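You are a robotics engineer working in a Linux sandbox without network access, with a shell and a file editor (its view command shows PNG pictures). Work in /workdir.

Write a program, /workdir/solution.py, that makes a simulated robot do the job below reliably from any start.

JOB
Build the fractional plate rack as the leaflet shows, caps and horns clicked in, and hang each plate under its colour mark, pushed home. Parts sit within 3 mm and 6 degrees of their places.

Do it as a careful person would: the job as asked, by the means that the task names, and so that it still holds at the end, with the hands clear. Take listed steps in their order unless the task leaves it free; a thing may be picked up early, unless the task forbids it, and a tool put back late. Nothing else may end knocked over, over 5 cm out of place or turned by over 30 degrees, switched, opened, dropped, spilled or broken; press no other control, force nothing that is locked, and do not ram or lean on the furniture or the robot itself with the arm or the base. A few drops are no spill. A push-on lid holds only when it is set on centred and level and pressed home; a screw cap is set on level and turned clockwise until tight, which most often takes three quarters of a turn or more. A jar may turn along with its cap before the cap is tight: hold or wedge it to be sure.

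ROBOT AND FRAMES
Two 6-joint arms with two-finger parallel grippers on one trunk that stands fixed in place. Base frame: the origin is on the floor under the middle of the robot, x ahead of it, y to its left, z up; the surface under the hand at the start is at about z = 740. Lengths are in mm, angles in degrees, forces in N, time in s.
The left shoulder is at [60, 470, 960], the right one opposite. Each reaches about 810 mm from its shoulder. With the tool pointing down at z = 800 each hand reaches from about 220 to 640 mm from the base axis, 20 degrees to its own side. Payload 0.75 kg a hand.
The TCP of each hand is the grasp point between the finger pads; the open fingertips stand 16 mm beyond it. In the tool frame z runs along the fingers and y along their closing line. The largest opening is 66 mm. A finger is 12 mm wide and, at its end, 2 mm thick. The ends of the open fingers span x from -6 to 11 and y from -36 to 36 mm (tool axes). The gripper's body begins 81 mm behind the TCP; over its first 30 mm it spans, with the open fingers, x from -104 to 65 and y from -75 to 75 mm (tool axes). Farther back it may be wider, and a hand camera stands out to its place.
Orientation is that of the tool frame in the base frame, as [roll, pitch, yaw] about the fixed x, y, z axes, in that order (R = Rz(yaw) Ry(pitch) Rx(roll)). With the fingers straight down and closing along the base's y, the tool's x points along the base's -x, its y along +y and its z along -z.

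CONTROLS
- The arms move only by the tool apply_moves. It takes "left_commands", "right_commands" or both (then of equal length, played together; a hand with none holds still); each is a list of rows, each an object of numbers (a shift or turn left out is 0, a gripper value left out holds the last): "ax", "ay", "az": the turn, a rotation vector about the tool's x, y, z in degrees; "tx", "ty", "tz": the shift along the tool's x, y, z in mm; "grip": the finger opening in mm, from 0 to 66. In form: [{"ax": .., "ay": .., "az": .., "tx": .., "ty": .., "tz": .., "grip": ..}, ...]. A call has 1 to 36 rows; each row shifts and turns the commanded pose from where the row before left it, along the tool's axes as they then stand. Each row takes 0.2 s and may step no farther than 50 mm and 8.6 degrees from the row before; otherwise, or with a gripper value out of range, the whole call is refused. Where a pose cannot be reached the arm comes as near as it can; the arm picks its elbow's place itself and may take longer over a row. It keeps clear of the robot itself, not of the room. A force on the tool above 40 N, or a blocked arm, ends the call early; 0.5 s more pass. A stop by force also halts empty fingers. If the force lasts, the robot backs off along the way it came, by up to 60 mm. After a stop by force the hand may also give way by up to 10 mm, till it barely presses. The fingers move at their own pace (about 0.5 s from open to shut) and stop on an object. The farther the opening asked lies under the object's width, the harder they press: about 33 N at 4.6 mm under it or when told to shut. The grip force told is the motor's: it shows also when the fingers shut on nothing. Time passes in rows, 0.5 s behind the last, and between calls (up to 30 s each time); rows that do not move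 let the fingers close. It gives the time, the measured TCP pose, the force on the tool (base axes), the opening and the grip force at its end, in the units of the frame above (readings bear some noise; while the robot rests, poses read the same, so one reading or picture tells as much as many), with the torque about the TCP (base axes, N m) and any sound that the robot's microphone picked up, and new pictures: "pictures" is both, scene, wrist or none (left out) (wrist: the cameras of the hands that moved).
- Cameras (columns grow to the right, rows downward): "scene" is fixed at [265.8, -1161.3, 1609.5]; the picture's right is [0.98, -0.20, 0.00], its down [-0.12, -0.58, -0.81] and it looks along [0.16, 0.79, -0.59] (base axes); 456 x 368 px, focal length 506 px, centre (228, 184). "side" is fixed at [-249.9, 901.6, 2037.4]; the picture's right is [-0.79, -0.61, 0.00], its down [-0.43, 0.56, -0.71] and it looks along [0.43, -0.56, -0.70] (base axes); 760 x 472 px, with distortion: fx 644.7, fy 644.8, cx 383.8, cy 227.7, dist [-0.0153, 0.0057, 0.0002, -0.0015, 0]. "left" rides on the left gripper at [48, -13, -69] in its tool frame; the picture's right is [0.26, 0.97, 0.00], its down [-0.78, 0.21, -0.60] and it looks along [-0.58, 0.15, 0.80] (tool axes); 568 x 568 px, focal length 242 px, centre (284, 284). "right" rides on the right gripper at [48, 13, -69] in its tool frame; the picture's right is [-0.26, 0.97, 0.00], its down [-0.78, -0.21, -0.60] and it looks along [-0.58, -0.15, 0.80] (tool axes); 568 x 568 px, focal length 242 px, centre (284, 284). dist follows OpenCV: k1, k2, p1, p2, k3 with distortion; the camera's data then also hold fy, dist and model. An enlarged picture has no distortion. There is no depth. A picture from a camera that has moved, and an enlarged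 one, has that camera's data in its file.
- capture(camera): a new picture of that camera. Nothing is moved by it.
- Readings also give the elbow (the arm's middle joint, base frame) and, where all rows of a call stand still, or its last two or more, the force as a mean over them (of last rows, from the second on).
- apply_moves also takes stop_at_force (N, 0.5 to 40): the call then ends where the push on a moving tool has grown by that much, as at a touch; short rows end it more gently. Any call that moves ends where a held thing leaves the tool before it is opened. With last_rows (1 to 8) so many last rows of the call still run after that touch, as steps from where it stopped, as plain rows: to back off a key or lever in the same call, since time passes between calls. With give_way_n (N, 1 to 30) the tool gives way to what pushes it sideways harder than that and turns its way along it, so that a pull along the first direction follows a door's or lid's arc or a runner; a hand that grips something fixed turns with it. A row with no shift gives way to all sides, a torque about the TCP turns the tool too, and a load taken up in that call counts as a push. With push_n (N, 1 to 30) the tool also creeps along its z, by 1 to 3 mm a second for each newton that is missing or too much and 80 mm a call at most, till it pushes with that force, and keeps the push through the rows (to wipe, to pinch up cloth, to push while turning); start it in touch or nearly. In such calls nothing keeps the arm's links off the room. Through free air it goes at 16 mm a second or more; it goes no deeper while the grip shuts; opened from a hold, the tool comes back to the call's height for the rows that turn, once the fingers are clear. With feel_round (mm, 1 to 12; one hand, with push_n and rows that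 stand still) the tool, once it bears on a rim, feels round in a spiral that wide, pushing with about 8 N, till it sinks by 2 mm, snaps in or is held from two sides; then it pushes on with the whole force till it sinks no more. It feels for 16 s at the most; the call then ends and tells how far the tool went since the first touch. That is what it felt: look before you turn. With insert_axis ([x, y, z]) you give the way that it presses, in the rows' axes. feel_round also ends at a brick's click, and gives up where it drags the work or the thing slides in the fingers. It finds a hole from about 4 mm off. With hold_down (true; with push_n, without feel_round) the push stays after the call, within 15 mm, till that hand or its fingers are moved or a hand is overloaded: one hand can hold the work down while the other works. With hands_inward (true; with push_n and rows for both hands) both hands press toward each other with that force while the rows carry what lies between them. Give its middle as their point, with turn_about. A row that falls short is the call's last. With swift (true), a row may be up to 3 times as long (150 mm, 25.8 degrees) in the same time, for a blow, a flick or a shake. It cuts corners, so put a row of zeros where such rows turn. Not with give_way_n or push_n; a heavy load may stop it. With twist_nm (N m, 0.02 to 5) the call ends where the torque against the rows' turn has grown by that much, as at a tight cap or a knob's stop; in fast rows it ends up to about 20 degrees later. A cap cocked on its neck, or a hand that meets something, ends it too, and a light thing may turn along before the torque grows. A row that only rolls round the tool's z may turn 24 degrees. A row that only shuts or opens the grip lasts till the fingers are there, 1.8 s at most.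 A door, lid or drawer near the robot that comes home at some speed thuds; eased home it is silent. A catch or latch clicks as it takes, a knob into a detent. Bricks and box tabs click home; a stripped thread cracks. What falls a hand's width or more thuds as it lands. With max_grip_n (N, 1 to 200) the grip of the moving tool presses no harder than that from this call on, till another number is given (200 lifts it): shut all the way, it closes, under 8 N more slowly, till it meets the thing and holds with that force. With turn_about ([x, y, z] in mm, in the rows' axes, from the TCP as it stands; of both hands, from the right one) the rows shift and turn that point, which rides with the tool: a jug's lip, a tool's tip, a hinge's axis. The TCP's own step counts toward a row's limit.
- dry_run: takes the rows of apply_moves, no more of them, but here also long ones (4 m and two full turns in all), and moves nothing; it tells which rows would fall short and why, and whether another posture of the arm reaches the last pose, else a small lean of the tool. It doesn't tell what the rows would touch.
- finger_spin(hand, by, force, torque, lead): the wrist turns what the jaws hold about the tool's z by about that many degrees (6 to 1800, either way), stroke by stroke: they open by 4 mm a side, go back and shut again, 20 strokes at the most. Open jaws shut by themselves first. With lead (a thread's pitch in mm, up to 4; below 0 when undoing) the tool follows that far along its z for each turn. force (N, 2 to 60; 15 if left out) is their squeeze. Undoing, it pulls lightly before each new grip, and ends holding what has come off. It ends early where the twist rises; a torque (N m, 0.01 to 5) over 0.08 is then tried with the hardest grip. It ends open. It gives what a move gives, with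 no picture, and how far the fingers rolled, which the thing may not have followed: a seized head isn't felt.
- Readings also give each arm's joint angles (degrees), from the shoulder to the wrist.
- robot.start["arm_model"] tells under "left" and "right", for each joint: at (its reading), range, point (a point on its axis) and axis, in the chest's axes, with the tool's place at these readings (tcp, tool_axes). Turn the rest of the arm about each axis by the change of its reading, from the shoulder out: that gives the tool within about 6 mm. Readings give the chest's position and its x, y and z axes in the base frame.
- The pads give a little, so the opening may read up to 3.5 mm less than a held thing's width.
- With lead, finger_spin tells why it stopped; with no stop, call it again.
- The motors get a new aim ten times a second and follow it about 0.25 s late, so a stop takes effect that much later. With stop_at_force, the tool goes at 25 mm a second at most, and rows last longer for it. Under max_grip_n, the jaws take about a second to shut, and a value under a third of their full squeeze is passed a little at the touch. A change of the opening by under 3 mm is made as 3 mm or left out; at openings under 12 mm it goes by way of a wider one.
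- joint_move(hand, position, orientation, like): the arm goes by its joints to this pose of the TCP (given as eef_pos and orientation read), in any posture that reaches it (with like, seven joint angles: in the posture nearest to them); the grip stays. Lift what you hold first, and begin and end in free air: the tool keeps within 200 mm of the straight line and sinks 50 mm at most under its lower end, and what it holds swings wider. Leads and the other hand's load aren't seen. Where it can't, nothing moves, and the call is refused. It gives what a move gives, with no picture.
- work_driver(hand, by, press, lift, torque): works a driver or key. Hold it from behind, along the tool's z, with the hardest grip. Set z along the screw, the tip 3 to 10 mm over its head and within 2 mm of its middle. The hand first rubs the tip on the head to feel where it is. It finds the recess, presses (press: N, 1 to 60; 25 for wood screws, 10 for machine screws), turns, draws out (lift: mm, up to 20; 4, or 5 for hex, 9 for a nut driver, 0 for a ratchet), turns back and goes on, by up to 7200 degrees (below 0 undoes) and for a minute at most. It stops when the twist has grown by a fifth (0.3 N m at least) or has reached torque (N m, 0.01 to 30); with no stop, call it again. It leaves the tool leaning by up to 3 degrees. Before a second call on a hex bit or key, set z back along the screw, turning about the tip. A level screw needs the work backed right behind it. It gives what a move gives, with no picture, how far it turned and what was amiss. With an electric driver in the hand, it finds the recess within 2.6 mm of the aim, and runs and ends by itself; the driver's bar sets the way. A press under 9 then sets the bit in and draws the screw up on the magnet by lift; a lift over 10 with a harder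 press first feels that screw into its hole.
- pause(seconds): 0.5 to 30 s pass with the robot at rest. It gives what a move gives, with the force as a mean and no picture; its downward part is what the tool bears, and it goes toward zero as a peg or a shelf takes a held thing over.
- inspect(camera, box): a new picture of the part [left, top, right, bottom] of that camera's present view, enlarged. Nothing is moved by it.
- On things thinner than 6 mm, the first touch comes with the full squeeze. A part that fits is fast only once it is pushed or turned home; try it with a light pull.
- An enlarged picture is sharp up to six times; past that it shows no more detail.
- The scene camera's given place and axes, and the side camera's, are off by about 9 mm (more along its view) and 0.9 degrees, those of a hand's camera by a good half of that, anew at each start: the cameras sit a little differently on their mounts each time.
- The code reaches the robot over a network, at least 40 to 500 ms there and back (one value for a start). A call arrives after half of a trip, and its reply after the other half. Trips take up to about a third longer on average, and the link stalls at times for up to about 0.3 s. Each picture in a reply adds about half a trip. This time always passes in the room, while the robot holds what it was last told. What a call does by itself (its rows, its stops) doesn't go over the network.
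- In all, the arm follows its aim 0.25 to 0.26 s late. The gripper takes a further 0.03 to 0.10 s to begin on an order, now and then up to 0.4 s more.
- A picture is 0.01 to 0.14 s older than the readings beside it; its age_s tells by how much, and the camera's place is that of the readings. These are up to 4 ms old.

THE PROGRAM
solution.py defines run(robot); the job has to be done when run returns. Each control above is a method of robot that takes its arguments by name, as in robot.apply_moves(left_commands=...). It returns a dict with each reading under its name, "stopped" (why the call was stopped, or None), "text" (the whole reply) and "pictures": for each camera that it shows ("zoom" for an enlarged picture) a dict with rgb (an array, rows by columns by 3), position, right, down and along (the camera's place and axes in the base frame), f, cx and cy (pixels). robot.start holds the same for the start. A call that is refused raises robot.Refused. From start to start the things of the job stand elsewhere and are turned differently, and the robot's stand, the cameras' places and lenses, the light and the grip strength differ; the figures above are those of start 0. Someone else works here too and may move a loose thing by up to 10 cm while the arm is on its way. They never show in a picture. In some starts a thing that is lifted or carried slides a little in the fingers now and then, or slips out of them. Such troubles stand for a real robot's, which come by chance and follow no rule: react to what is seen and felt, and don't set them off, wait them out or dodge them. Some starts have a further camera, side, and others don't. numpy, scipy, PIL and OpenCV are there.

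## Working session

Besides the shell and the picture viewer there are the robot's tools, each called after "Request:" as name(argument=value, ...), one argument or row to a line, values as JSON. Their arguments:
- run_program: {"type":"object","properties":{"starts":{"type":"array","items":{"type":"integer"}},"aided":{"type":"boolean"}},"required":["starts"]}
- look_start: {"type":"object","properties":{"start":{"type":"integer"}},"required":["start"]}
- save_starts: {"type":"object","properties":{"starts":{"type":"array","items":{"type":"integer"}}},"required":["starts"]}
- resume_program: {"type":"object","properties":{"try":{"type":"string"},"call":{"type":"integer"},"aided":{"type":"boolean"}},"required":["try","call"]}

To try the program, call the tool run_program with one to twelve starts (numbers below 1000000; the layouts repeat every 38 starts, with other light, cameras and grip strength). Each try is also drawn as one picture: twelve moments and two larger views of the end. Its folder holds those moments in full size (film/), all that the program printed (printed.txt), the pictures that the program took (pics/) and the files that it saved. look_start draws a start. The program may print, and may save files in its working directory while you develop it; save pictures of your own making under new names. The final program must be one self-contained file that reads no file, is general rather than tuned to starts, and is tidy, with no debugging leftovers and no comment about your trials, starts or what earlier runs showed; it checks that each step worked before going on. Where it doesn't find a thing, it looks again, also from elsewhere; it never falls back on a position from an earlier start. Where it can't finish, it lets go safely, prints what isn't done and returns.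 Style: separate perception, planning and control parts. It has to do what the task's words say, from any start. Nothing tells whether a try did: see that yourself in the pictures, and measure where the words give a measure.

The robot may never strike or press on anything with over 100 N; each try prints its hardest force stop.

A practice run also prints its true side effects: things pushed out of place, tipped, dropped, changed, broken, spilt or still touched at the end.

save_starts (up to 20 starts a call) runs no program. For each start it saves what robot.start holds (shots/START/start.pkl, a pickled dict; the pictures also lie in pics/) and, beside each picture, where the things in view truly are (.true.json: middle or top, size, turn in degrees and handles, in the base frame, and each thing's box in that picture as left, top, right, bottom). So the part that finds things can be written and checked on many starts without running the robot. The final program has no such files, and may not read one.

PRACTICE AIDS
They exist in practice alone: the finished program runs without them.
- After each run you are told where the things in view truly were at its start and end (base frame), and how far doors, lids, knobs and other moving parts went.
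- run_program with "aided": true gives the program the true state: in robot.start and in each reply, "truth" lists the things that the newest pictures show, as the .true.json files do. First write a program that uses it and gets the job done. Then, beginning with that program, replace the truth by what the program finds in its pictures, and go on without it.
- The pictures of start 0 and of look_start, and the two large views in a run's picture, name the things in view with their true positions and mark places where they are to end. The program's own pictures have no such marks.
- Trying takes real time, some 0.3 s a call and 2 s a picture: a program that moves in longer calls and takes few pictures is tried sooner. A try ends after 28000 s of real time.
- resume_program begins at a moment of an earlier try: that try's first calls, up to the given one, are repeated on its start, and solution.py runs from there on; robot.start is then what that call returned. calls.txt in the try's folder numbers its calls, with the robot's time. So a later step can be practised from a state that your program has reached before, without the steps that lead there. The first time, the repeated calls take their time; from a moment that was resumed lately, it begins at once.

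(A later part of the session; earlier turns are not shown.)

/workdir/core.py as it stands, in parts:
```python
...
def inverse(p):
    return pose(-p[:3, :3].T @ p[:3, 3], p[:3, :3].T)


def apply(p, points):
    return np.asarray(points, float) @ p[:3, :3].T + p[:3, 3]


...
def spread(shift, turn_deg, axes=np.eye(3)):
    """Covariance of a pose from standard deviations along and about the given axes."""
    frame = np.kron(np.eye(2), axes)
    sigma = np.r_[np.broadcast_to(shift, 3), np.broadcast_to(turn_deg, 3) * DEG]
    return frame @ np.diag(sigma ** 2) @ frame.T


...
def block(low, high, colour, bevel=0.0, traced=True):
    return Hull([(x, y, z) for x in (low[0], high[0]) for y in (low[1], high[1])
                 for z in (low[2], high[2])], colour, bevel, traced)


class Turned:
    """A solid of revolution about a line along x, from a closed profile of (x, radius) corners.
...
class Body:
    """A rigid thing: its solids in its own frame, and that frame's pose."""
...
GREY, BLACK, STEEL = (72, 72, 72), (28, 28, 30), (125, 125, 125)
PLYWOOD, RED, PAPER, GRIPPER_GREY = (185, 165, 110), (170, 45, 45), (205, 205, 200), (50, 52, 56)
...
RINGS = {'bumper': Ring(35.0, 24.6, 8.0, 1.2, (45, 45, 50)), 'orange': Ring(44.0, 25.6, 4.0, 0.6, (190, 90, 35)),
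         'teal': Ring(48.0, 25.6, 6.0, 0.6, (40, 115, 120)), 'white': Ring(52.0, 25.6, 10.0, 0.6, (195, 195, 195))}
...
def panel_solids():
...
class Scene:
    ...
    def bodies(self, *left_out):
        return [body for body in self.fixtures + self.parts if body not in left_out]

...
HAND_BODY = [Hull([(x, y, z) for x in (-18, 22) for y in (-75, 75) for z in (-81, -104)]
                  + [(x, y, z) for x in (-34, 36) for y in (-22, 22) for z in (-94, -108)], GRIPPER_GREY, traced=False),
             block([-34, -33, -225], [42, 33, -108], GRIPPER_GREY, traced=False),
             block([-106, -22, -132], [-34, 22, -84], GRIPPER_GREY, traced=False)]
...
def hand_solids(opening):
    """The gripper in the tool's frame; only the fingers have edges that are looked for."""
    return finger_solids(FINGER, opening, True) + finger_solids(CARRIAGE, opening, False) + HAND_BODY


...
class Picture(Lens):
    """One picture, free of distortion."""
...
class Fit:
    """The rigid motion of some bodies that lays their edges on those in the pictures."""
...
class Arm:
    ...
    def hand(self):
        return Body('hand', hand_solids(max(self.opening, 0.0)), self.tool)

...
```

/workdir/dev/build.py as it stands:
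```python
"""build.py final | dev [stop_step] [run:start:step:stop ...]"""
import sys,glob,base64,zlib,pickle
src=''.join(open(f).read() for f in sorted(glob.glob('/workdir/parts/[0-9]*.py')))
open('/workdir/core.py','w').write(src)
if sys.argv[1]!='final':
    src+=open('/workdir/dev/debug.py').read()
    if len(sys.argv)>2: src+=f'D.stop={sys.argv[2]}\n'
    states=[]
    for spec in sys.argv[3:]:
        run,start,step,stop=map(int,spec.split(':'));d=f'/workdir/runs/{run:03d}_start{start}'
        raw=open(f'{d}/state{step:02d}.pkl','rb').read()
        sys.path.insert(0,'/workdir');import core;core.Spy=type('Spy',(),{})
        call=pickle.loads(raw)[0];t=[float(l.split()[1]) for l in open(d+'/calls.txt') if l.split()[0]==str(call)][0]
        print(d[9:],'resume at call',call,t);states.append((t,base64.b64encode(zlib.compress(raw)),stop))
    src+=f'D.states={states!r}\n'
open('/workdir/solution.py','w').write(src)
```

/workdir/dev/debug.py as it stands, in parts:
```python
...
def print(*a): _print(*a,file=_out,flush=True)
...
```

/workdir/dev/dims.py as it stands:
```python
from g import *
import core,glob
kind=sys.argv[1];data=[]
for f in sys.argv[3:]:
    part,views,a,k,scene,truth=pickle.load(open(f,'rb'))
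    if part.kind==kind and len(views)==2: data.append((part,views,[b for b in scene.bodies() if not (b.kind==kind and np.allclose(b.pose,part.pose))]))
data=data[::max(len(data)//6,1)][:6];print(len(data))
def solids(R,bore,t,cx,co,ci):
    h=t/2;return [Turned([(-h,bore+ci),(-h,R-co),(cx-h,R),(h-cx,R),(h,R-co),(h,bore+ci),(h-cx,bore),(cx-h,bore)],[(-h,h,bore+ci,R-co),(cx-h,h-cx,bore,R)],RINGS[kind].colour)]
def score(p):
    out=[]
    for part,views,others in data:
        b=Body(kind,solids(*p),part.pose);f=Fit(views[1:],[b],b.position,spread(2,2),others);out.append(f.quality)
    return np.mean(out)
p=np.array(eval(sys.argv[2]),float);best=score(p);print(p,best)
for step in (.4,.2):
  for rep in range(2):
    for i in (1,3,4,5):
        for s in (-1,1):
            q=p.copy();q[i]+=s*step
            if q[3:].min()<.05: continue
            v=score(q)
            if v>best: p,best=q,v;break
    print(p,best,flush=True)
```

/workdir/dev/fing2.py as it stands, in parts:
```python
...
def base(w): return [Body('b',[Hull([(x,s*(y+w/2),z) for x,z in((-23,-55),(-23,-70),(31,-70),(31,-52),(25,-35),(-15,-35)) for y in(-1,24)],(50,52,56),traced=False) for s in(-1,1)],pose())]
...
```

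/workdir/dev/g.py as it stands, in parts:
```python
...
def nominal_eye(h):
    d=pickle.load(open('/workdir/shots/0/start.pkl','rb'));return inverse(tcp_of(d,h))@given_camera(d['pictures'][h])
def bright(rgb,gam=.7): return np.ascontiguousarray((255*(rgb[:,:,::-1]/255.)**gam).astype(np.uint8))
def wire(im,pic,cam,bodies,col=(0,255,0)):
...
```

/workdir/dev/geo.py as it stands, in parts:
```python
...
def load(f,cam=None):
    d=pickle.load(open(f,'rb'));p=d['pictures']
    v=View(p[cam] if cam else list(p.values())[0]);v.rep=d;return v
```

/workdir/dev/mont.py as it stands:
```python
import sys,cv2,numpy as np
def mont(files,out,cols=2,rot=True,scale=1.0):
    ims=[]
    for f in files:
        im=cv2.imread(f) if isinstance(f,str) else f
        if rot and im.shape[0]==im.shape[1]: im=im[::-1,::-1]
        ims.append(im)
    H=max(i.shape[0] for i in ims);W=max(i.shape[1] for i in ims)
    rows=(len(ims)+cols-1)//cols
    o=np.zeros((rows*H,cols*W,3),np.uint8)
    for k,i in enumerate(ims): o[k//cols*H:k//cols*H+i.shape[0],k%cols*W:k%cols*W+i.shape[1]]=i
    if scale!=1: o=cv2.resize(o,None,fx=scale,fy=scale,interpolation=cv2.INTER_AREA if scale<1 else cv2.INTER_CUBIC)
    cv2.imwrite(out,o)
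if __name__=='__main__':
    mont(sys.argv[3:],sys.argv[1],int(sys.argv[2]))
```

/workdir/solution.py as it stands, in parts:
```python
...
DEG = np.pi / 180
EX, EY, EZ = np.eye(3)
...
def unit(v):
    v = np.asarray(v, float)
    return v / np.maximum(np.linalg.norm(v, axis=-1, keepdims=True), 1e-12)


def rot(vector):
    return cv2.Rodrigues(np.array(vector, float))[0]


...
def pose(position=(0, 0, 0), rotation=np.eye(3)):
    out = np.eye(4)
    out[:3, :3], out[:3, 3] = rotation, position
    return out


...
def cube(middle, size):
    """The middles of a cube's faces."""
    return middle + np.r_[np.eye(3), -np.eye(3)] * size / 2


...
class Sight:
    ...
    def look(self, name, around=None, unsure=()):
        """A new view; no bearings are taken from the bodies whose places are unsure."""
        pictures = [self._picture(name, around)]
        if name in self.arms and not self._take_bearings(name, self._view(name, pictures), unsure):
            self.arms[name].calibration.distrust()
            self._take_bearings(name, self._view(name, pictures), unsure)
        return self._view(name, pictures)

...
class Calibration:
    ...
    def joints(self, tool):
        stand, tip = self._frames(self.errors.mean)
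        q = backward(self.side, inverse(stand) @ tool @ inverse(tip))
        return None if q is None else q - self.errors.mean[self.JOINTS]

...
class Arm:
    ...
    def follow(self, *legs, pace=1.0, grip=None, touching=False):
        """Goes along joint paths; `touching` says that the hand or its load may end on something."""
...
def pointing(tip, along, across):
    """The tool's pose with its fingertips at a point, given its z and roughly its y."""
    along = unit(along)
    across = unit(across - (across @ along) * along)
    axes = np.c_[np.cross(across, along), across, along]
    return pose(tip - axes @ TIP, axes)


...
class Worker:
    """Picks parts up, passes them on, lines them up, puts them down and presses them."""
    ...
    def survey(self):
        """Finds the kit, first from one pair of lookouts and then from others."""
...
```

```bash
cd /workdir && ./py -c "
from g import *
a=cv2.imread('runs/025_start102/d104_cap.jpg');b=cv2.imread('runs/025_start102/d098_cap.jpg');cv2.imwrite('tmp/m.png',np.hstack([a,b[:,568:]]))"; dev/lg 25 86 104 102 | cut -c1-170
```

```text
86 guesses 70@0.0,113 70@-0.0,113 69@0.0,114
86 meas cap q0.79/239 d[-0. 0.3 -5. 0.8 -1.2 0.6] at [-0. 167.3 113.5] r[0.8 -1.2 0.6] err [0.1 0.3 -0.] yaw -90.0 tilt 0 
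86 === STEP 2 the right cap
86 grasp cap 11.2 right w21 q[7 62 47 5 50 11] z[0.4 0.1 -0.9] q[34 25 96 -4 38 32] z[0.3 0.2 -0.9]
87 r move 556 err [-1.8 1.6 -8.6 0.6 1. -0.1] F[-13.2 -0.7 0.9] g38.5
88 meas cap q0.92/62 d[0. -1.8 -0.1 -0.1 -0.5 0.3] at [214.8 -364.5 10.9] r[-1. 0.1 168.7] err [-0.1 -2.5 0.4] yaw 79.0 tilt 0 
89 r move 33 err [-0.1 -0.6 -1.5 0.1 0.4 -0.2] F[-13.3 -1.9 4.1] g38.5
90 meas cap q0.94/78 d[0.6 -0.3 0.2 -0. -0.9 0.2] at [215.4 -364.8 11.1] r[-2.2 0.1 168.8] err [0.5 -2.9 0.6] yaw 79.0 tilt 0 
91 r move 13 err [-1.2 1.4 -0.9 -0.1 0.4 0.3] F[-15.6 -1. 3.] g38.5
92 r move 3 err [-0.8 -1.2 -1. 0.3 -0. -0.2] F[-14.3 -1. 3.8] g38.5
93 r grip 0 -> 20.0 33.5N
94 r move 43 err [0.5 -0.2 -1.6 0. -0. -0.2] F[3.2 0.4 -3.8] g20.0
94 carry 10.4 right w21 q[34 25 96 -4 38 32] z[0.3 0.2 -0.9]
95 r move 307 err [-1. 0.1 1.3 -0.1 0.2 -0.1] F[9.3 5.7 -1.8] g20.0
96 l move 324 err [-0.9 1.9 -7.1 1.1 0.3 -0.] F[0.8 -1.4 3.6] g65.5
98 meas cap q0.80/220 d[-0.5 -0.9 1.7 1.1 1.9 4.3] at [-2.3 -167. 144.6] r[-3.2 1.1 -175.5] err [-0.5 0. 0.1] yaw 94.0 tilt 2 
99 r move 19 err [-1.1 -0.6 -1.3 -0.3 0.3 0.3] F[3.6 1.8 1.8] g20.0
100 r move 2 err [-0.5 0.1 -2. -0.2 0.1 0.2] F[1.1 -0.5 3.7] g20.0
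101 r touch 7 err [-1.5 1.5 0.4 0.4 -0.2 -0.1] F[-8.4 -5. 2.5] g20.0
102 r touch 8 err [0.7 2.5 6. 0.4 -0.7 -0.] F[-9.5 -6. 9.1] g20.0
104 meas cap q0.78/211 d[0.2 -0.4 -0.4 0.2 -2.7 1.6] at [0.4 -164.1 121.1] r[5.2 0.9 -178.3] err [-0.4 -0.1 0.6] yaw 90.0 tilt 1 
```

View /workdir/tmp/m.png

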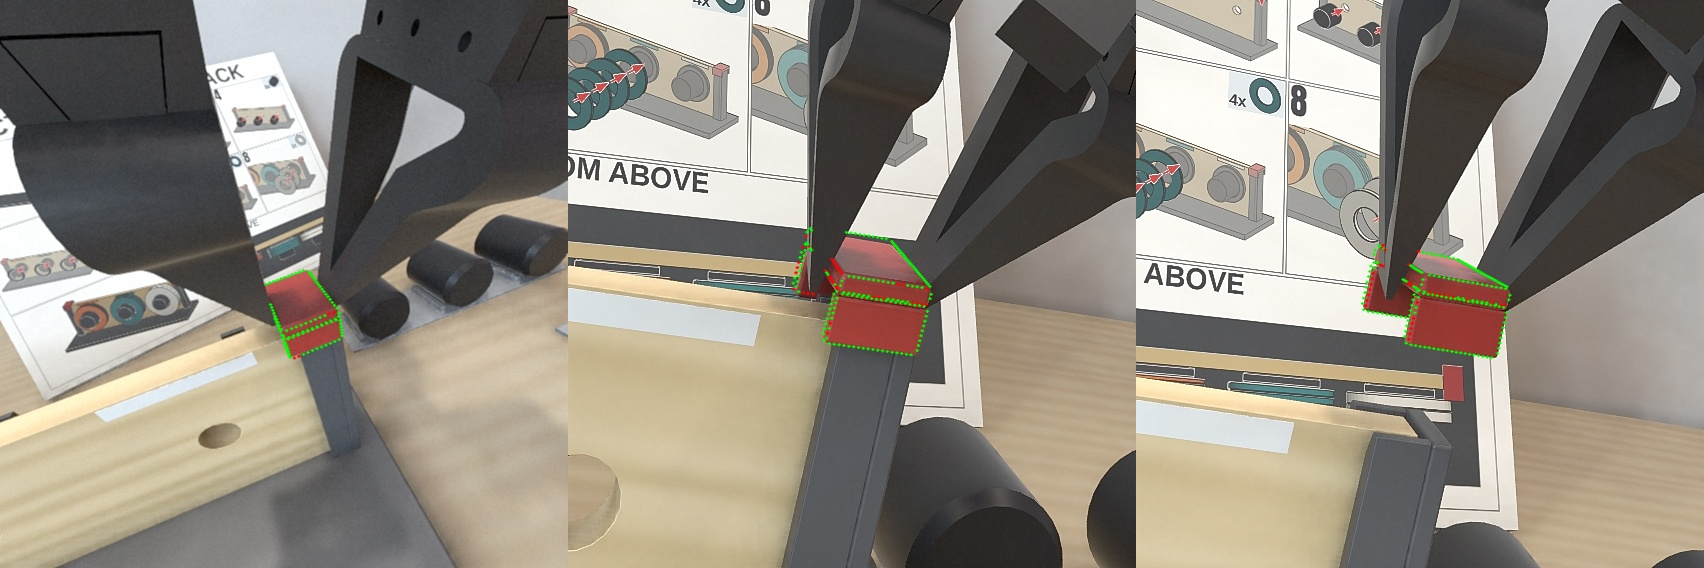

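```bash
cd /workdir && ./py dev/build.py final && cat >> solution.py <<'EOF'
import pickle
def run(robot):
    w=Worker(robot);w.survey();L,R=w.arms['left'],w.arms['right']
    def aim(cam,target):
        gaze=unit(R.eye[:3,2]);along=unit(target-cam)
        upright=pointing(np.zeros(3),along,np.cross(along,-EZ))[:3,:3]
        best=None
        for roll in range(0,360,15):
            c=np.cross(gaze,EZ);axes=rot(roll*DEG*along)@upright@rot(unit(c)*np.arccos(gaze[2]))
            T=pose(cam-axes@R.eye[:3,3],axes);q=R.calibration.joints(T)
            if q is not None and abs(q[3])<2.4 and .2<q[4]<1.9 and abs(q[5])<2.7:
                cost=abs(q[3])+abs(q[5])+abs(q[4]-1)
                if best is None or cost<best[0]: best=(cost,q)
        return best[1]
    R.follow([R.q,aim(np.array([380,-190,1080.]),np.array([380,150,1040.]))])
    out=[]
    for k,across in enumerate((EY,unit(EY+EX),EX,-EX)):
        L.follow([L.q,L.calibration.joints(pointing([380,150,930],-EZ,across))])
        v=[w.sight.look('right'),w.sight.look('side',cube(np.array([380,150,1050.]),380)),w.sight.look('scene',cube(np.array([380,150,1050.]),380))]
        out.append(([(x.camera,x.pictures[0].rgb,x.pictures[0].f,x.pictures[0].middle) for x in v],L.tool,L.opening,L.q))
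    pickle.dump(out,open('hand.pkl','wb'))
EOF
```

```text
(no output)
```

Request:
run_program(
  starts=[0],
  aided=true,
)

```text
start 0: the program ran to its end; ended at 45 s after 27 calls; force stops 0; side effects: none; picture: runs/026_start0/film.png
truly, at the start (base frame, mm): plywood back panel middle [595.0, -120.0, 796.0], turned -90.0 degrees; rubber bumper middle [415.0, -512.0, 779.0], turned -90.0 degrees; orange eighth-kilo plate middle [415.0, 143.0, 788.0], turned -90.0 degrees; orange eighth-kilo plate middle [487.0, 143.0, 788.0], turned -90.0 degrees; orange eighth-kilo plate middle [451.0, 263.0, 788.0], turned -90.0 degrees; orange eighth-kilo plate middle [523.0, 263.0, 788.0], turned -90.0 degrees; rubber bumper middle [451.0, -512.0, 779.0], turned -90.0 degrees; teal quarter-kilo plate middle [451.0, 142.0, 792.0], turned -90.0 degrees; teal quarter-kilo plate middle [559.0, 142.0, 792.0], turned -90.0 degrees; teal quarter-kilo plate middle [415.0, 262.0, 792.0], turned -90.0 degrees; teal quarter-kilo plate middle [559.0, 262.0, 792.0], turned -90.0 degrees; rubber bumper middle [487.0, -512.0, 779.0], turned -90.0 degrees; white half-kilo plate middle [523.0, 142.0, 796.0], turned -90.0 degrees; white half-kilo plate middle [487.0, 262.0, 796.0], turned -90.0 degrees; channel cap middle [454.0, -352.0, 747.0], turned -42.0 degrees; channel cap middle [667.0, -331.0, 747.0], turned -62.0 degrees
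truly, at the end (base frame, mm): plywood back panel middle [595.0, -120.0, 796.0], turned -90.0 degrees; rubber bumper middle [415.0, -512.0, 779.0], turned -90.0 degrees; orange eighth-kilo plate middle [415.0, 143.0, 788.0], turned -90.0 degrees; orange eighth-kilo plate middle [487.0, 143.0, 788.0], turned -90.0 degrees; orange eighth-kilo plate middle [451.0, 263.0, 788.0], turned -90.0 degrees; orange eighth-kilo plate middle [523.0, 263.0, 788.0], turned -90.0 degrees; rubber bumper middle [451.0, -512.0, 779.0], turned -90.0 degrees; teal quarter-kilo plate middle [451.0, 142.0, 792.0], turned -90.0 degrees; teal quarter-kilo plate middle [559.0, 142.0, 792.0], turned -90.0 degrees; teal quarter-kilo plate middle [415.0, 262.0, 792.0], turned -90.0 degrees; teal quarter-kilo plate middle [559.0, 262.0, 792.0], turned -90.0 degrees; rubber bumper middle [487.0, -512.0, 779.0], turned -90.0 degrees; white half-kilo plate middle [523.0, 142.0, 796.0], turned -90.0 degrees; white half-kilo plate middle [487.0, 262.0, 796.0], turned -90.0 degrees; channel cap middle [454.0, -352.0, 747.0], turned -42.0 degrees; channel cap middle [667.0, -331.0, 747.0], turned -62.0 degrees
```

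```bash
cd /workdir && cat > tmp/hv.py <<'EOF'
from g import *
out=pickle.load(open('runs/026_start0/hand.pkl','rb'));ims=[]
for j in (0,2):
  for k in (0,2,3):
    v,T,op,q=out[k];cam,rgb,f,mid=v[j]
    pic=Picture(dict(rgb=rgb,f=f,cx=mid[0],cy=mid[1]));im=bright(rgb,.5)
    wire(im,pic,cam,[Body('h',hand_solids(op),T),Body('c',[block([-11,-11,-22],[11,11,1],GREY)],T@nominal_eye('left'))])
    ims.append(cv2.resize(im,(568,568)))
mont(ims,'tmp/m.png',3,rot=False)
EOF
./py tmp/hv.py
```

```text
(no output)
```

View /workdir/tmp/m.png

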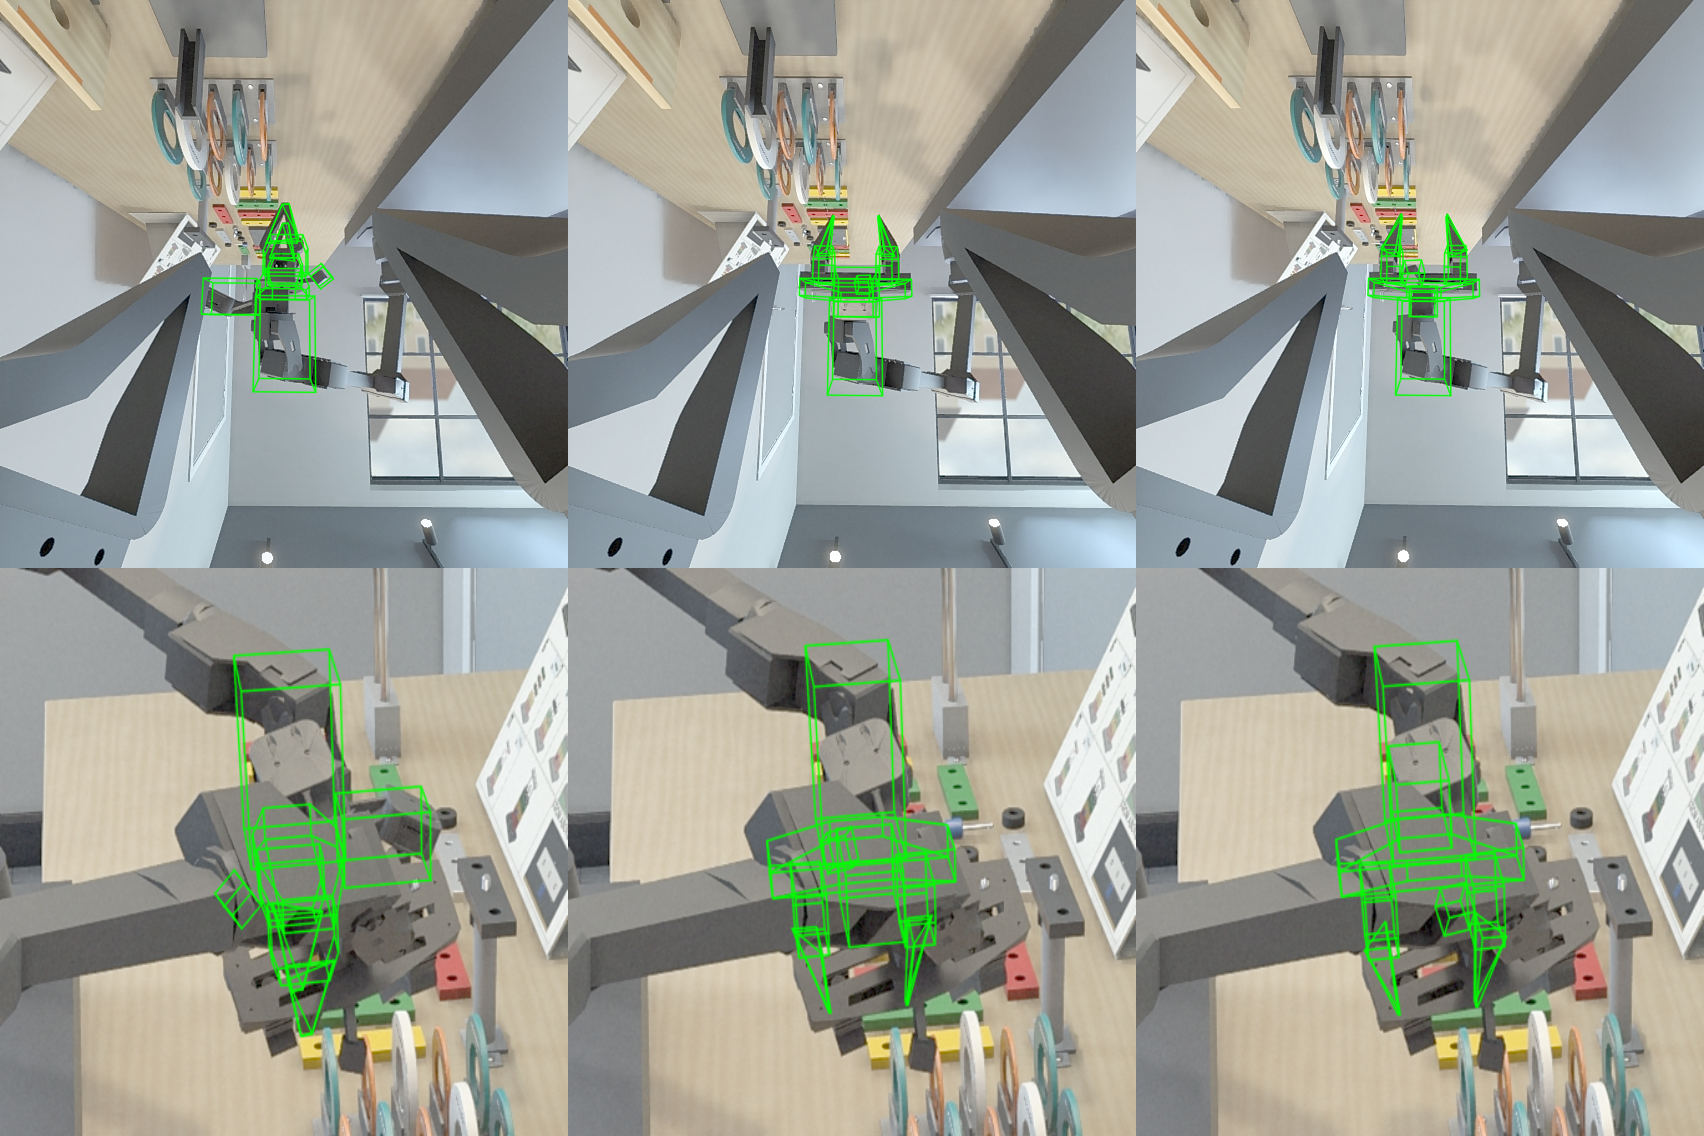

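```bash
cd /workdir && cat > tmp/hv2.py <<'EOF'
from g import *
part,views,a,k,scene,truth=pickle.load(open('runs/025_start2/view155.pkl','rb'))
H=views[0].hands[0];print(H.pose)
for c in scene.parts:
    if c.kind=='cap':
        P=apply(inverse(H.pose)@c.pose,c.solids[0].corners);print(P.min(0),P.max(0))
out=pickle.load(open('runs/026_start0/hand.pkl','rb'));ims=[]
for k in (0,1,2):
    v,T,op,q=out[k];cam,rgb,f,mid=v[0]
    rgb=cv2.resize(rgb,None,fx=3,fy=3,interpolation=cv2.INTER_CUBIC)
    pic=Picture(dict(rgb=rgb,f=f*3,cx=mid[0]*3,cy=mid[1]*3));im=bright(rgb,.5)
    wire(im,pic,cam,[Body('h',HAND_BODY,T)])
    ims.append(im[620:1220,570:1140][::-1,::-1])
mont(ims,'tmp/m.png',3,rot=False)
EOF
./py tmp/hv2.py
```

```text
[[ -0.82  -0.57   0.   383.92]
 [  0.05  -0.08  -1.    39.88]
 [  0.57  -0.82   0.09 924.88]
 [  0.     0.     0.     1.  ]]
[-142.31  -27.91 -122.44] [-114.24   -5.75 -100.92]
[-157.75   -0.97  210.12] [-129.68   21.2   231.64]
```

View /workdir/tmp/m.png

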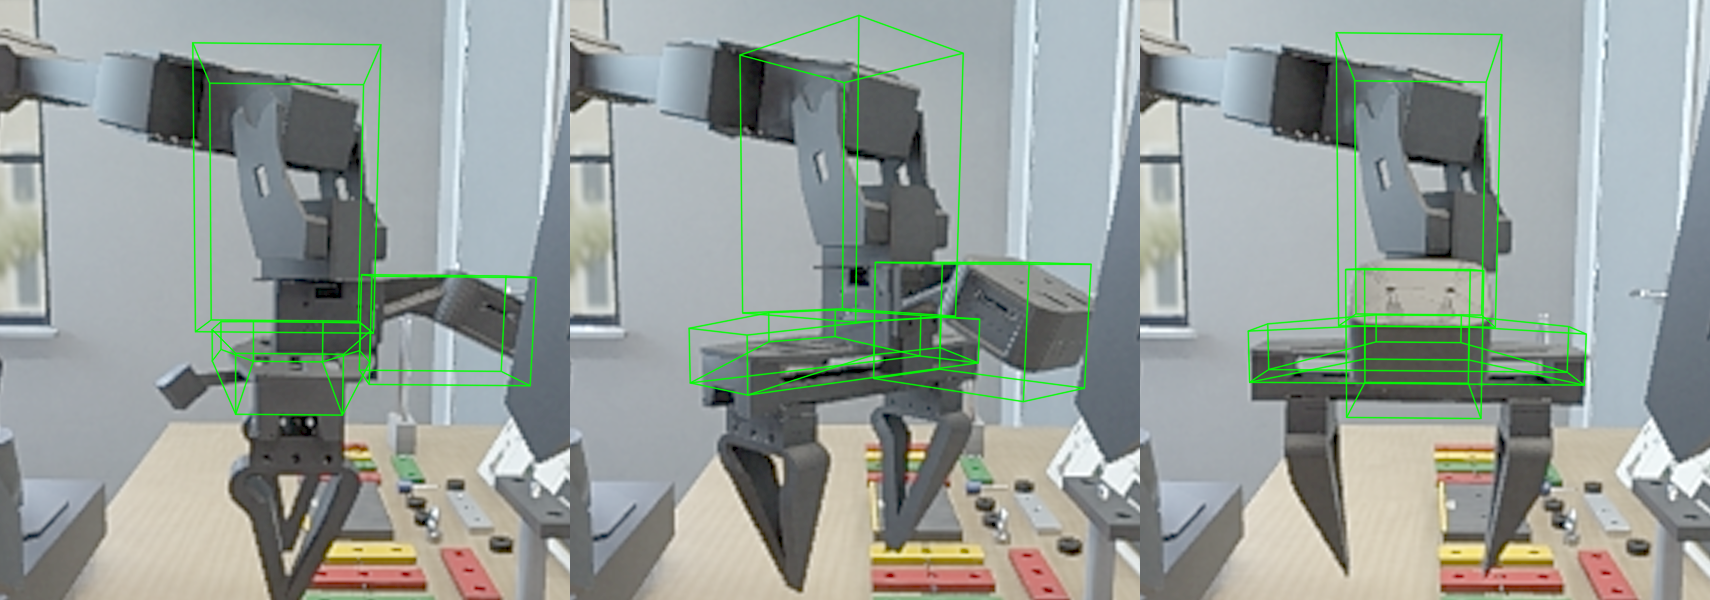

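```bash
cd /workdir && dev/lg 25 0 494 101 | grep -E "STEP|carry|meas.*/[2-9][0-9][0-9] |caught|push [12]|TEXT" | grep -v guesses | awk '/carry/{c=1;next} /meas/{if(c){print;c=0};next} {print}' | cut -c1-150 | sed 's/ at .*err/ err/' | head -70
```

```text
12 === STEP 0 the panel
23 meas panel q0.86/530 d[0.4 0.6 -0.5 2.3 -4.8 -2.] err [-0.1 -0.4 0.7] yaw -92.0 tilt 95 
40 === STEP 1 the left cap
52 meas cap q0.84/214 d[-0.2 0.5 0.7 -1.7 -0.7 -0.4] err [-0.1 -0.4 0.2] yaw 90.0 tilt 1 
59 TEXT heard: snap
59 r push 20 moved [-0.2 -0.1 -1. 0.2 0.2 -0.1] F[-1.4 -1.5 13.1] g29.4
64 === STEP 2 the right cap
76 meas cap q0.80/226 d[0.4 0.4 1. -0. 0.7 -0.4] err [0.1 0.1 0.4] yaw 90.0 tilt 1 
83 TEXT heard: snap
83 r push 20 moved [-0.5 -0.1 -1.1 -0. -0. -0.] F[-1.8 -1.9 11.5] g29.7
88 === STEP 3 the horn under the white mark
100 meas horn q0.74/376 d[-0.2 -0.1 0.6 0.6 -0.4 -0.5] at [-59. -110.9 72.1] r[0.2 -0.5 -0.5] 
108 l push 18 moved [0.4 -0.3 -0.4 -0. 0.1 0.] F[-4. 6.3 24.] g0.0
110 r push 17 moved [0.3 -0. 0.2 0.2 0.1 -0.1] F[-7.6 0.3 -5.5] g47.0
111 TEXT heard: snap
111 r push 21 moved [1. -0.1 0.4 0.1 -0. 0.] F[-9.2 1.2 -7.7] g47.0
121 === STEP 4 the horn under the orange mark
133 meas horn q0.65/327 d[0.7 0.2 -0. -1.2 0.2 -0.2] at [-57.8 109.5 65.5] r[-1.9 -0. -0.5] 
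140 l push 18 moved [0.3 0.1 -0.6 -0.1 0.2 0.2] F[1.7 -1.6 21.] g0.0
142 r push 17 moved [0.5 -0.1 0.5 0. 0.3 0.] F[-14. -6.4 -1.] g46.7
143 r push 21 moved [-0.1 -0.4 1. -0.1 0.5 0.2] F[-17.1 -9.3 -3.6] g46.7
144 TEXT heard: snap
144 r push 26 moved [1.3 0. -0.4 -0.3 0.3 0.1] F[-12.4 -2.7 -3.6] g46.7
152 === STEP 5 the horn under the teal mark
164 meas horn q0.75/373 d[0.3 -0.2 0.2 1.5 -0.4 0.2] at [-62. -0.5 67.9] r[-9.1 -0.1 0.2] 
173 l push 18 moved [0.4 -0.1 -0.8 -0.2 0.2 0.1] F[3.8 -3.4 22.1] g0.0
175 r push 17 moved [0.4 -0. 0.1 0.1 0.1 -0.2] F[-11.7 -3.1 -3.] g46.7
176 r push 21 moved [0. 0.1 0.3 0.1 0. -0.2] F[-8.8 -0.3 -2.7] g46.7
177 TEXT heard: snap
177 r push 25 moved [0.8 -0.7 0.2 -0.1 -0. 0.2] F[-11. -2.5 -8.1] g46.7
187 === STEP 6 the bumper under the orange mark
199 meas bumper q0.79/592 d[0.2 -0.6 1. -0.2 0.3 -0.2] err [0.1 0.4 1.] yaw 89.0 tilt 90 
218 === STEP 7 the bumper under the teal mark
229 meas bumper q0.79/549 d[0.1 -0.4 0.9 -0.9 0.5 0.3] err [-0. -0.2 1.4] yaw 90.0 tilt 91 
250 === STEP 8 the bumper under the white mark
261 meas bumper q0.86/551 d[0.1 -0.1 0.6 -0.1 0.1 -0.2] err [-0.5 -0.7 1.2] yaw 89.0 tilt 90 
280 === STEP 9 orange plate 1
291 meas orange q0.80/707 d[0.2 1. 0.4 1.7 -0.1 0.2] err [0.3 -0.1 0.2] yaw -90.0 tilt 91 
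312 === STEP 10 orange plate 2
324 meas orange q0.82/692 d[0.2 0.6 -0. 1.2 -0. 0.2] err [-0.2 0. 0.4] yaw -90.0 tilt 91 
345 === STEP 11 orange plate 3
357 meas orange q0.80/647 d[0.2 1.3 1. 0.8 -0.1 -0.] err [0.4 0.2 1.] yaw -90.0 tilt 91 
377 === STEP 12 orange plate 4
389 meas orange q0.80/654 d[0.1 1.1 0.7 1. 0.1 -0.1] err [0.1 0.3 0.9] yaw -90.0 tilt 90 
410 === STEP 13 teal plate 1
422 meas teal q0.76/704 d[0.1 0.7 0. 1.3 -0.1 0.5] err [0.3 0.4 0.4] yaw -90.0 tilt 90 
442 === STEP 14 teal plate 2
454 meas teal q0.75/588 d[-0. 1.1 0.8 1.4 -0.5 0.3] err [0.4 0.9 1.] yaw -90.0 tilt 91 
teal plate 2: the teal has caught on the horn
466 meas teal q0.75/586 d[-0.2 0.5 0.3 1. 0.1 -0.1] err [-0.6 -0.2 1.4] yaw -90.0 tilt 90 
487 === STEP 15 teal plate 3
```

```bash
cd /workdir && dev/lg 25 454 474 101 | cut -c1-170; dev/lg 25 199 206 101 | cut -c1-150;  dev/lg 25 229 236 101 | cut -c1-150; for k in orange teal; do ./py dev/dims.py $k "$( [ $k = orange ] && echo '[44,25.6,4,.6,.6,.6]' || echo '[48,25.6,6,.6,.6,.6]')" runs/025_start101/view*.pkl & done; wait
```

```text
454 meas teal q0.75/588 d[-0. 1.1 0.8 1.4 -0.5 0.3] at [-70.6 2.9 63.] r[-37.9 -0.4 0.1] err [0.4 0.9 1.] yaw -90.0 tilt 91 
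454 tip radii [35.4 31.2]
455 l move 7 err [-0.7 0.9 -0.9 0.1 0.2 0.2] F[-10.8 11.9 0.9] g5.7
456 l move 1 err [0.2 0.7 -1.1 0.1 -0.2 -0.1] F[-11. 12.9 0.1] g5.7
457 l move 1 err [-0.3 0.3 -0.7 0.2 -0. 0.] F[-10.4 11.6 -0.1] g5.7
458 l touch 9 err [0.2 -1.1 -0.5 0. -0. 0.] F[-10.6 12.2 0.1] g5.7
459 l touch 1 err [-5.1 -1.3 -1.1 0.2 0.5 -0.5] F[-15.4 16.3 3.] g5.7
460 l touch 2 err [-9.5 -2.6 -1.1 0.5 0.9 -1.1] F[-18. 20.9 4.] g5.7
461 l move 19 err [-1.4 -0.1 -6. 0.4 0.4 0.] F[13.1 -13.8 -8.] g5.7
463 rack q0.68/1112 d[-0.5 -0.8 -0. 0. -0. 0.3] at [-0.5 -0.8 -0.] [0. -0. 0.3] 
teal plate 2: the teal has caught on the horn
463 carry 1.1 left w6.0 q[-48 55 57 -53 39 77] z[-0. -0.8 -0.6]
464 l move 6 err [0.8 -0.2 -2.6 0.5 0.2 0.] F[10.7 -13.5 -8.4] g5.7
466 meas teal q0.75/586 d[-0.2 0.5 0.3 1. 0.1 -0.1] at [-73.6 -1.2 66.4] r[-38.5 0.2 0.4] err [-0.6 -0.2 1.4] yaw -90.0 tilt 90 
466 tip radii [35.1 30.6]
467 l move 9 err [0.1 -1.1 2.5 -0.1 -0.1 -0.1] F[-10.2 11.7 0.2] g5.7
468 l move 4 err [1.2 2.2 0.4 -0.2 -0. 0.1] F[-10.1 11.5 1.2] g5.7
469 l move 4 err [-1.9 -0.1 -0.1 0.1 -0.2 -0.1] F[-10.6 11.2 0.1] g5.7
470 l touch 10 err [0.3 0.4 -0.8 0.1 -0. 0.1] F[-10.8 11.7 -0.1] g5.7
471 l touch 1 err [-4.2 0. -1.5 0.3 0.5 -0.5] F[-15.9 18.2 4.2] g5.7
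472 l touch 11 err [1.2 1.8 -1.6 0.3 0.6 -0.1] F[-11.5 12.4 0.7] g5.7
473 l touch 2 err [1.9 0.5 0.2 -0.1 0.2 0.2] F[-10. 12.7 1.3] g5.7
474 l grip 14.0 -> 13.8 0.1N
199 meas bumper q0.79/592 d[0.2 -0.6 1. -0.2 0.3 -0.2] at [-75.9 108.4 61.] r[0.9 -59.4 169.] err [0.1 0.4 1.] yaw 89.0 tilt 90 
199 tip radii [28.4 27.8]
200 r move 14 err [1.2 0.5 -0.4 -0.2 -0.2 0.3] F[-9.5 -9.7 0.5] g7.0
201 r touch 7 err [-0. 0.8 -0.4 -0. 0.1 0.2] F[-11.1 -9.8 0.] g7.0
202 r touch 7 err [0. 1.5 -1.1 0.1 0.2 -0.1] F[-11.5 -10.6 -0.5] g7.0
203 r touch 4 err [-2.1 1.7 -1. -0. 0.3 0.1] F[-11.9 -9.3 1.2] g7.0
204 r touch 2 err [1.6 -0.8 0.4 0. -0.1 0.1] F[0.9 -1.8 4.4] g7.0
205 r grip 16.0 -> 16.2 0.1N
206 r move 47 err [-0. -0.5 -3.2 -0.2 0.5 -0.1] F[9.5 8.8 -3.3] g16.2
206 touch plan right [-15. 112.6 95.5] [0.6 0. -0.8] [0. -1. 0.] q [59 49 62 -44 55 -12]
229 meas bumper q0.79/549 d[0.1 -0.4 0.9 -0.9 0.5 0.3] at [-73. -3.2 64.4] r[-1.6 28.4 -177.7] err [-0. -0.2 1.4] yaw 90.0 tilt 91 
229 tip radii [26.9 25.9]
230 r move 7 err [0.2 -2.4 -1.7 -0. 0.3 -0.3] F[-8.3 -8.1 -0.6] g7.0
231 r move 2 err [-0.8 -0.5 -0.9 -0. -0.1 -0.5] F[-9.1 -8.8 1.1] g7.0
232 r touch 8 err [-0.4 0.9 -0.3 0.1 0. 0.2] F[-9.7 -9.4 -0.3] g7.0
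233 r touch 4 err [-3. 2.1 -0.9 -0.1 0.2 0.3] F[-11.4 -9.3 -0.3] g7.0
234 r touch 7 err [-2.8 2. -1.5 -0.2 0.4 0.4] F[-10.6 -8.2 -0.2] g7.0
235 r touch 5 err [-1.8 1.8 -1.4 -0. 0.4 0.4] F[-10.3 -7.8 0.3] g7.0
236 r touch 1 err [0. -0.4 0.1 -0.1 0.1 0.1] F[0.2 -1.2 2.3] g7.0
5
[48.  25.6  6.   0.6  0.6  0.6] 0.7978985816477107
[48.  25.2  6.   0.6  0.6  0.6] 0.8492243837437943
6
[44.  25.6  4.   0.6  0.6  0.6] 0.8296532589279065
[44.  25.2  4.   0.6  0.6  0.6] 0.8697985549000143
[48.  25.2  6.   0.6  0.6  0.6] 0.8492243837437943
[44.  25.2  4.   0.6  0.6  0.6] 0.8697985549000143
[48.  25.2  6.   0.6  0.6  0.4] 0.8518262461403234
[44.  25.2  4.   0.6  0.6  0.6] 0.8697985549000143
[48.  25.2  6.   0.6  0.6  0.4] 0.8518262461403234
[44.  25.2  4.   0.6  0.6  0.6] 0.8697985549000143
```

```bash
cd /workdir && sed -i 's/25\.6, \(4\|6\|10\)\.0, 0\.6/25.2, \1.0, 0.6/g' parts/20_models.py && grep -n "25.2" parts/20_models.py && ./py dev/build.py final && cat > dev/hornfit.py <<'EOF'
from g import *
import core,glob
data=[]
for f in sorted(glob.glob('runs/025_start101/view*.pkl'))+sorted(glob.glob('runs/025_start10[25]/view1*.pkl'))+sorted(glob.glob('runs/025_start2/view1*.pkl')):
    part,views,a,k,scene,truth=pickle.load(open(f,'rb'))
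    if len(views)==2 and part.kind in('horn','bumper') and any(p.kind=='horn' and p.built for p in scene.parts): data.append((part,views,scene))
data=data[::max(len(data)//7,1)][:7];print(len(data))
def score(p):
    hh,pitch,R,L,cr,cl,r=p;out=[]
    nose,back=-L/2,L/2
    hs=[Turned([(nose,0),(nose,R-cr),(nose+cl,R),(back,R),(back,0)],[(nose,nose+cl,0,R-cr),(nose+cl,back,0,R)],BLACK)]
    ps=panel_solids()[:1]+[s for s in panel_solids()[1:] if isinstance(s,Hull)]+[Turned([(-6.01,0),(-6.01,r),(-6,0)],[],PLYWOOD,(y*pitch,hh)) for y in(-1,0,1)]
    for part,views,sc in data:
        F=sc.base.pose;bodies=[sc.base,Body('panel',ps,F@pose([0,0,12]))]+[b for b in sc.parts if b.built and b.kind=='cap']
        for b in sc.parts:
            if b.built and b.kind=='horn': bodies.append(Body('horn',hs,F@pose([-6-L/2,round((inverse(F)@b.pose)[1,3]/112)*pitch,12+hh])))
        others=[b for b in sc.parts if (b.kind in RINGS) or (b.kind=='horn' and not b.built)]
        for v in views:
            f=Fit([v],bodies,F[:3,3],spread(1,.2),others);out.append((f.score,f.support))
    out=np.array(out);return out[:,0].sum()/out[:,1].sum()
p=np.array([57,112.6,23.5,52.2,2.7,4.5,9.5]);best=score(p);print(p,best)
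for step in (.6,.3):
  for rep in range(2):
    for i in range(7):
        for s in (-1,1):
            q=p.copy();q[i]+=s*step;v=score(q)
            if v>best: p,best=q,v;break
    print(p,best,flush=True)
EOF
time ./py dev/hornfit.py
```

```text
21:RINGS = {'bumper': Ring(35.0, 24.6, 8.0, 1.2, (45, 45, 50)), 'orange': Ring(44.0, 25.2, 4.0, 0.6, (190, 90, 35)),
22:         'teal': Ring(48.0, 25.2, 6.0, 0.6, (40, 115, 120)), 'white': Ring(52.0, 25.2, 10.0, 0.6, (195, 195, 195))}
7
[ 57.  112.6  23.5  52.2   2.7   4.5   9.5] 0.7725082878351333
[ 56.4 112.   23.5  52.2   2.7   4.5   9.5] 0.7981058427337131
[ 56.4 112.   23.5  52.2   2.7   4.5   9.5] 0.7981058427337131
[ 56.4 112.   23.5  52.2   2.7   4.8   9.5] 0.7986205043974812
[ 56.4 112.   23.5  52.5   2.7   4.8   9.2] 0.7993045054962752
real	1m15.272s
user	1m14.530s
sys	0m0.182s
```

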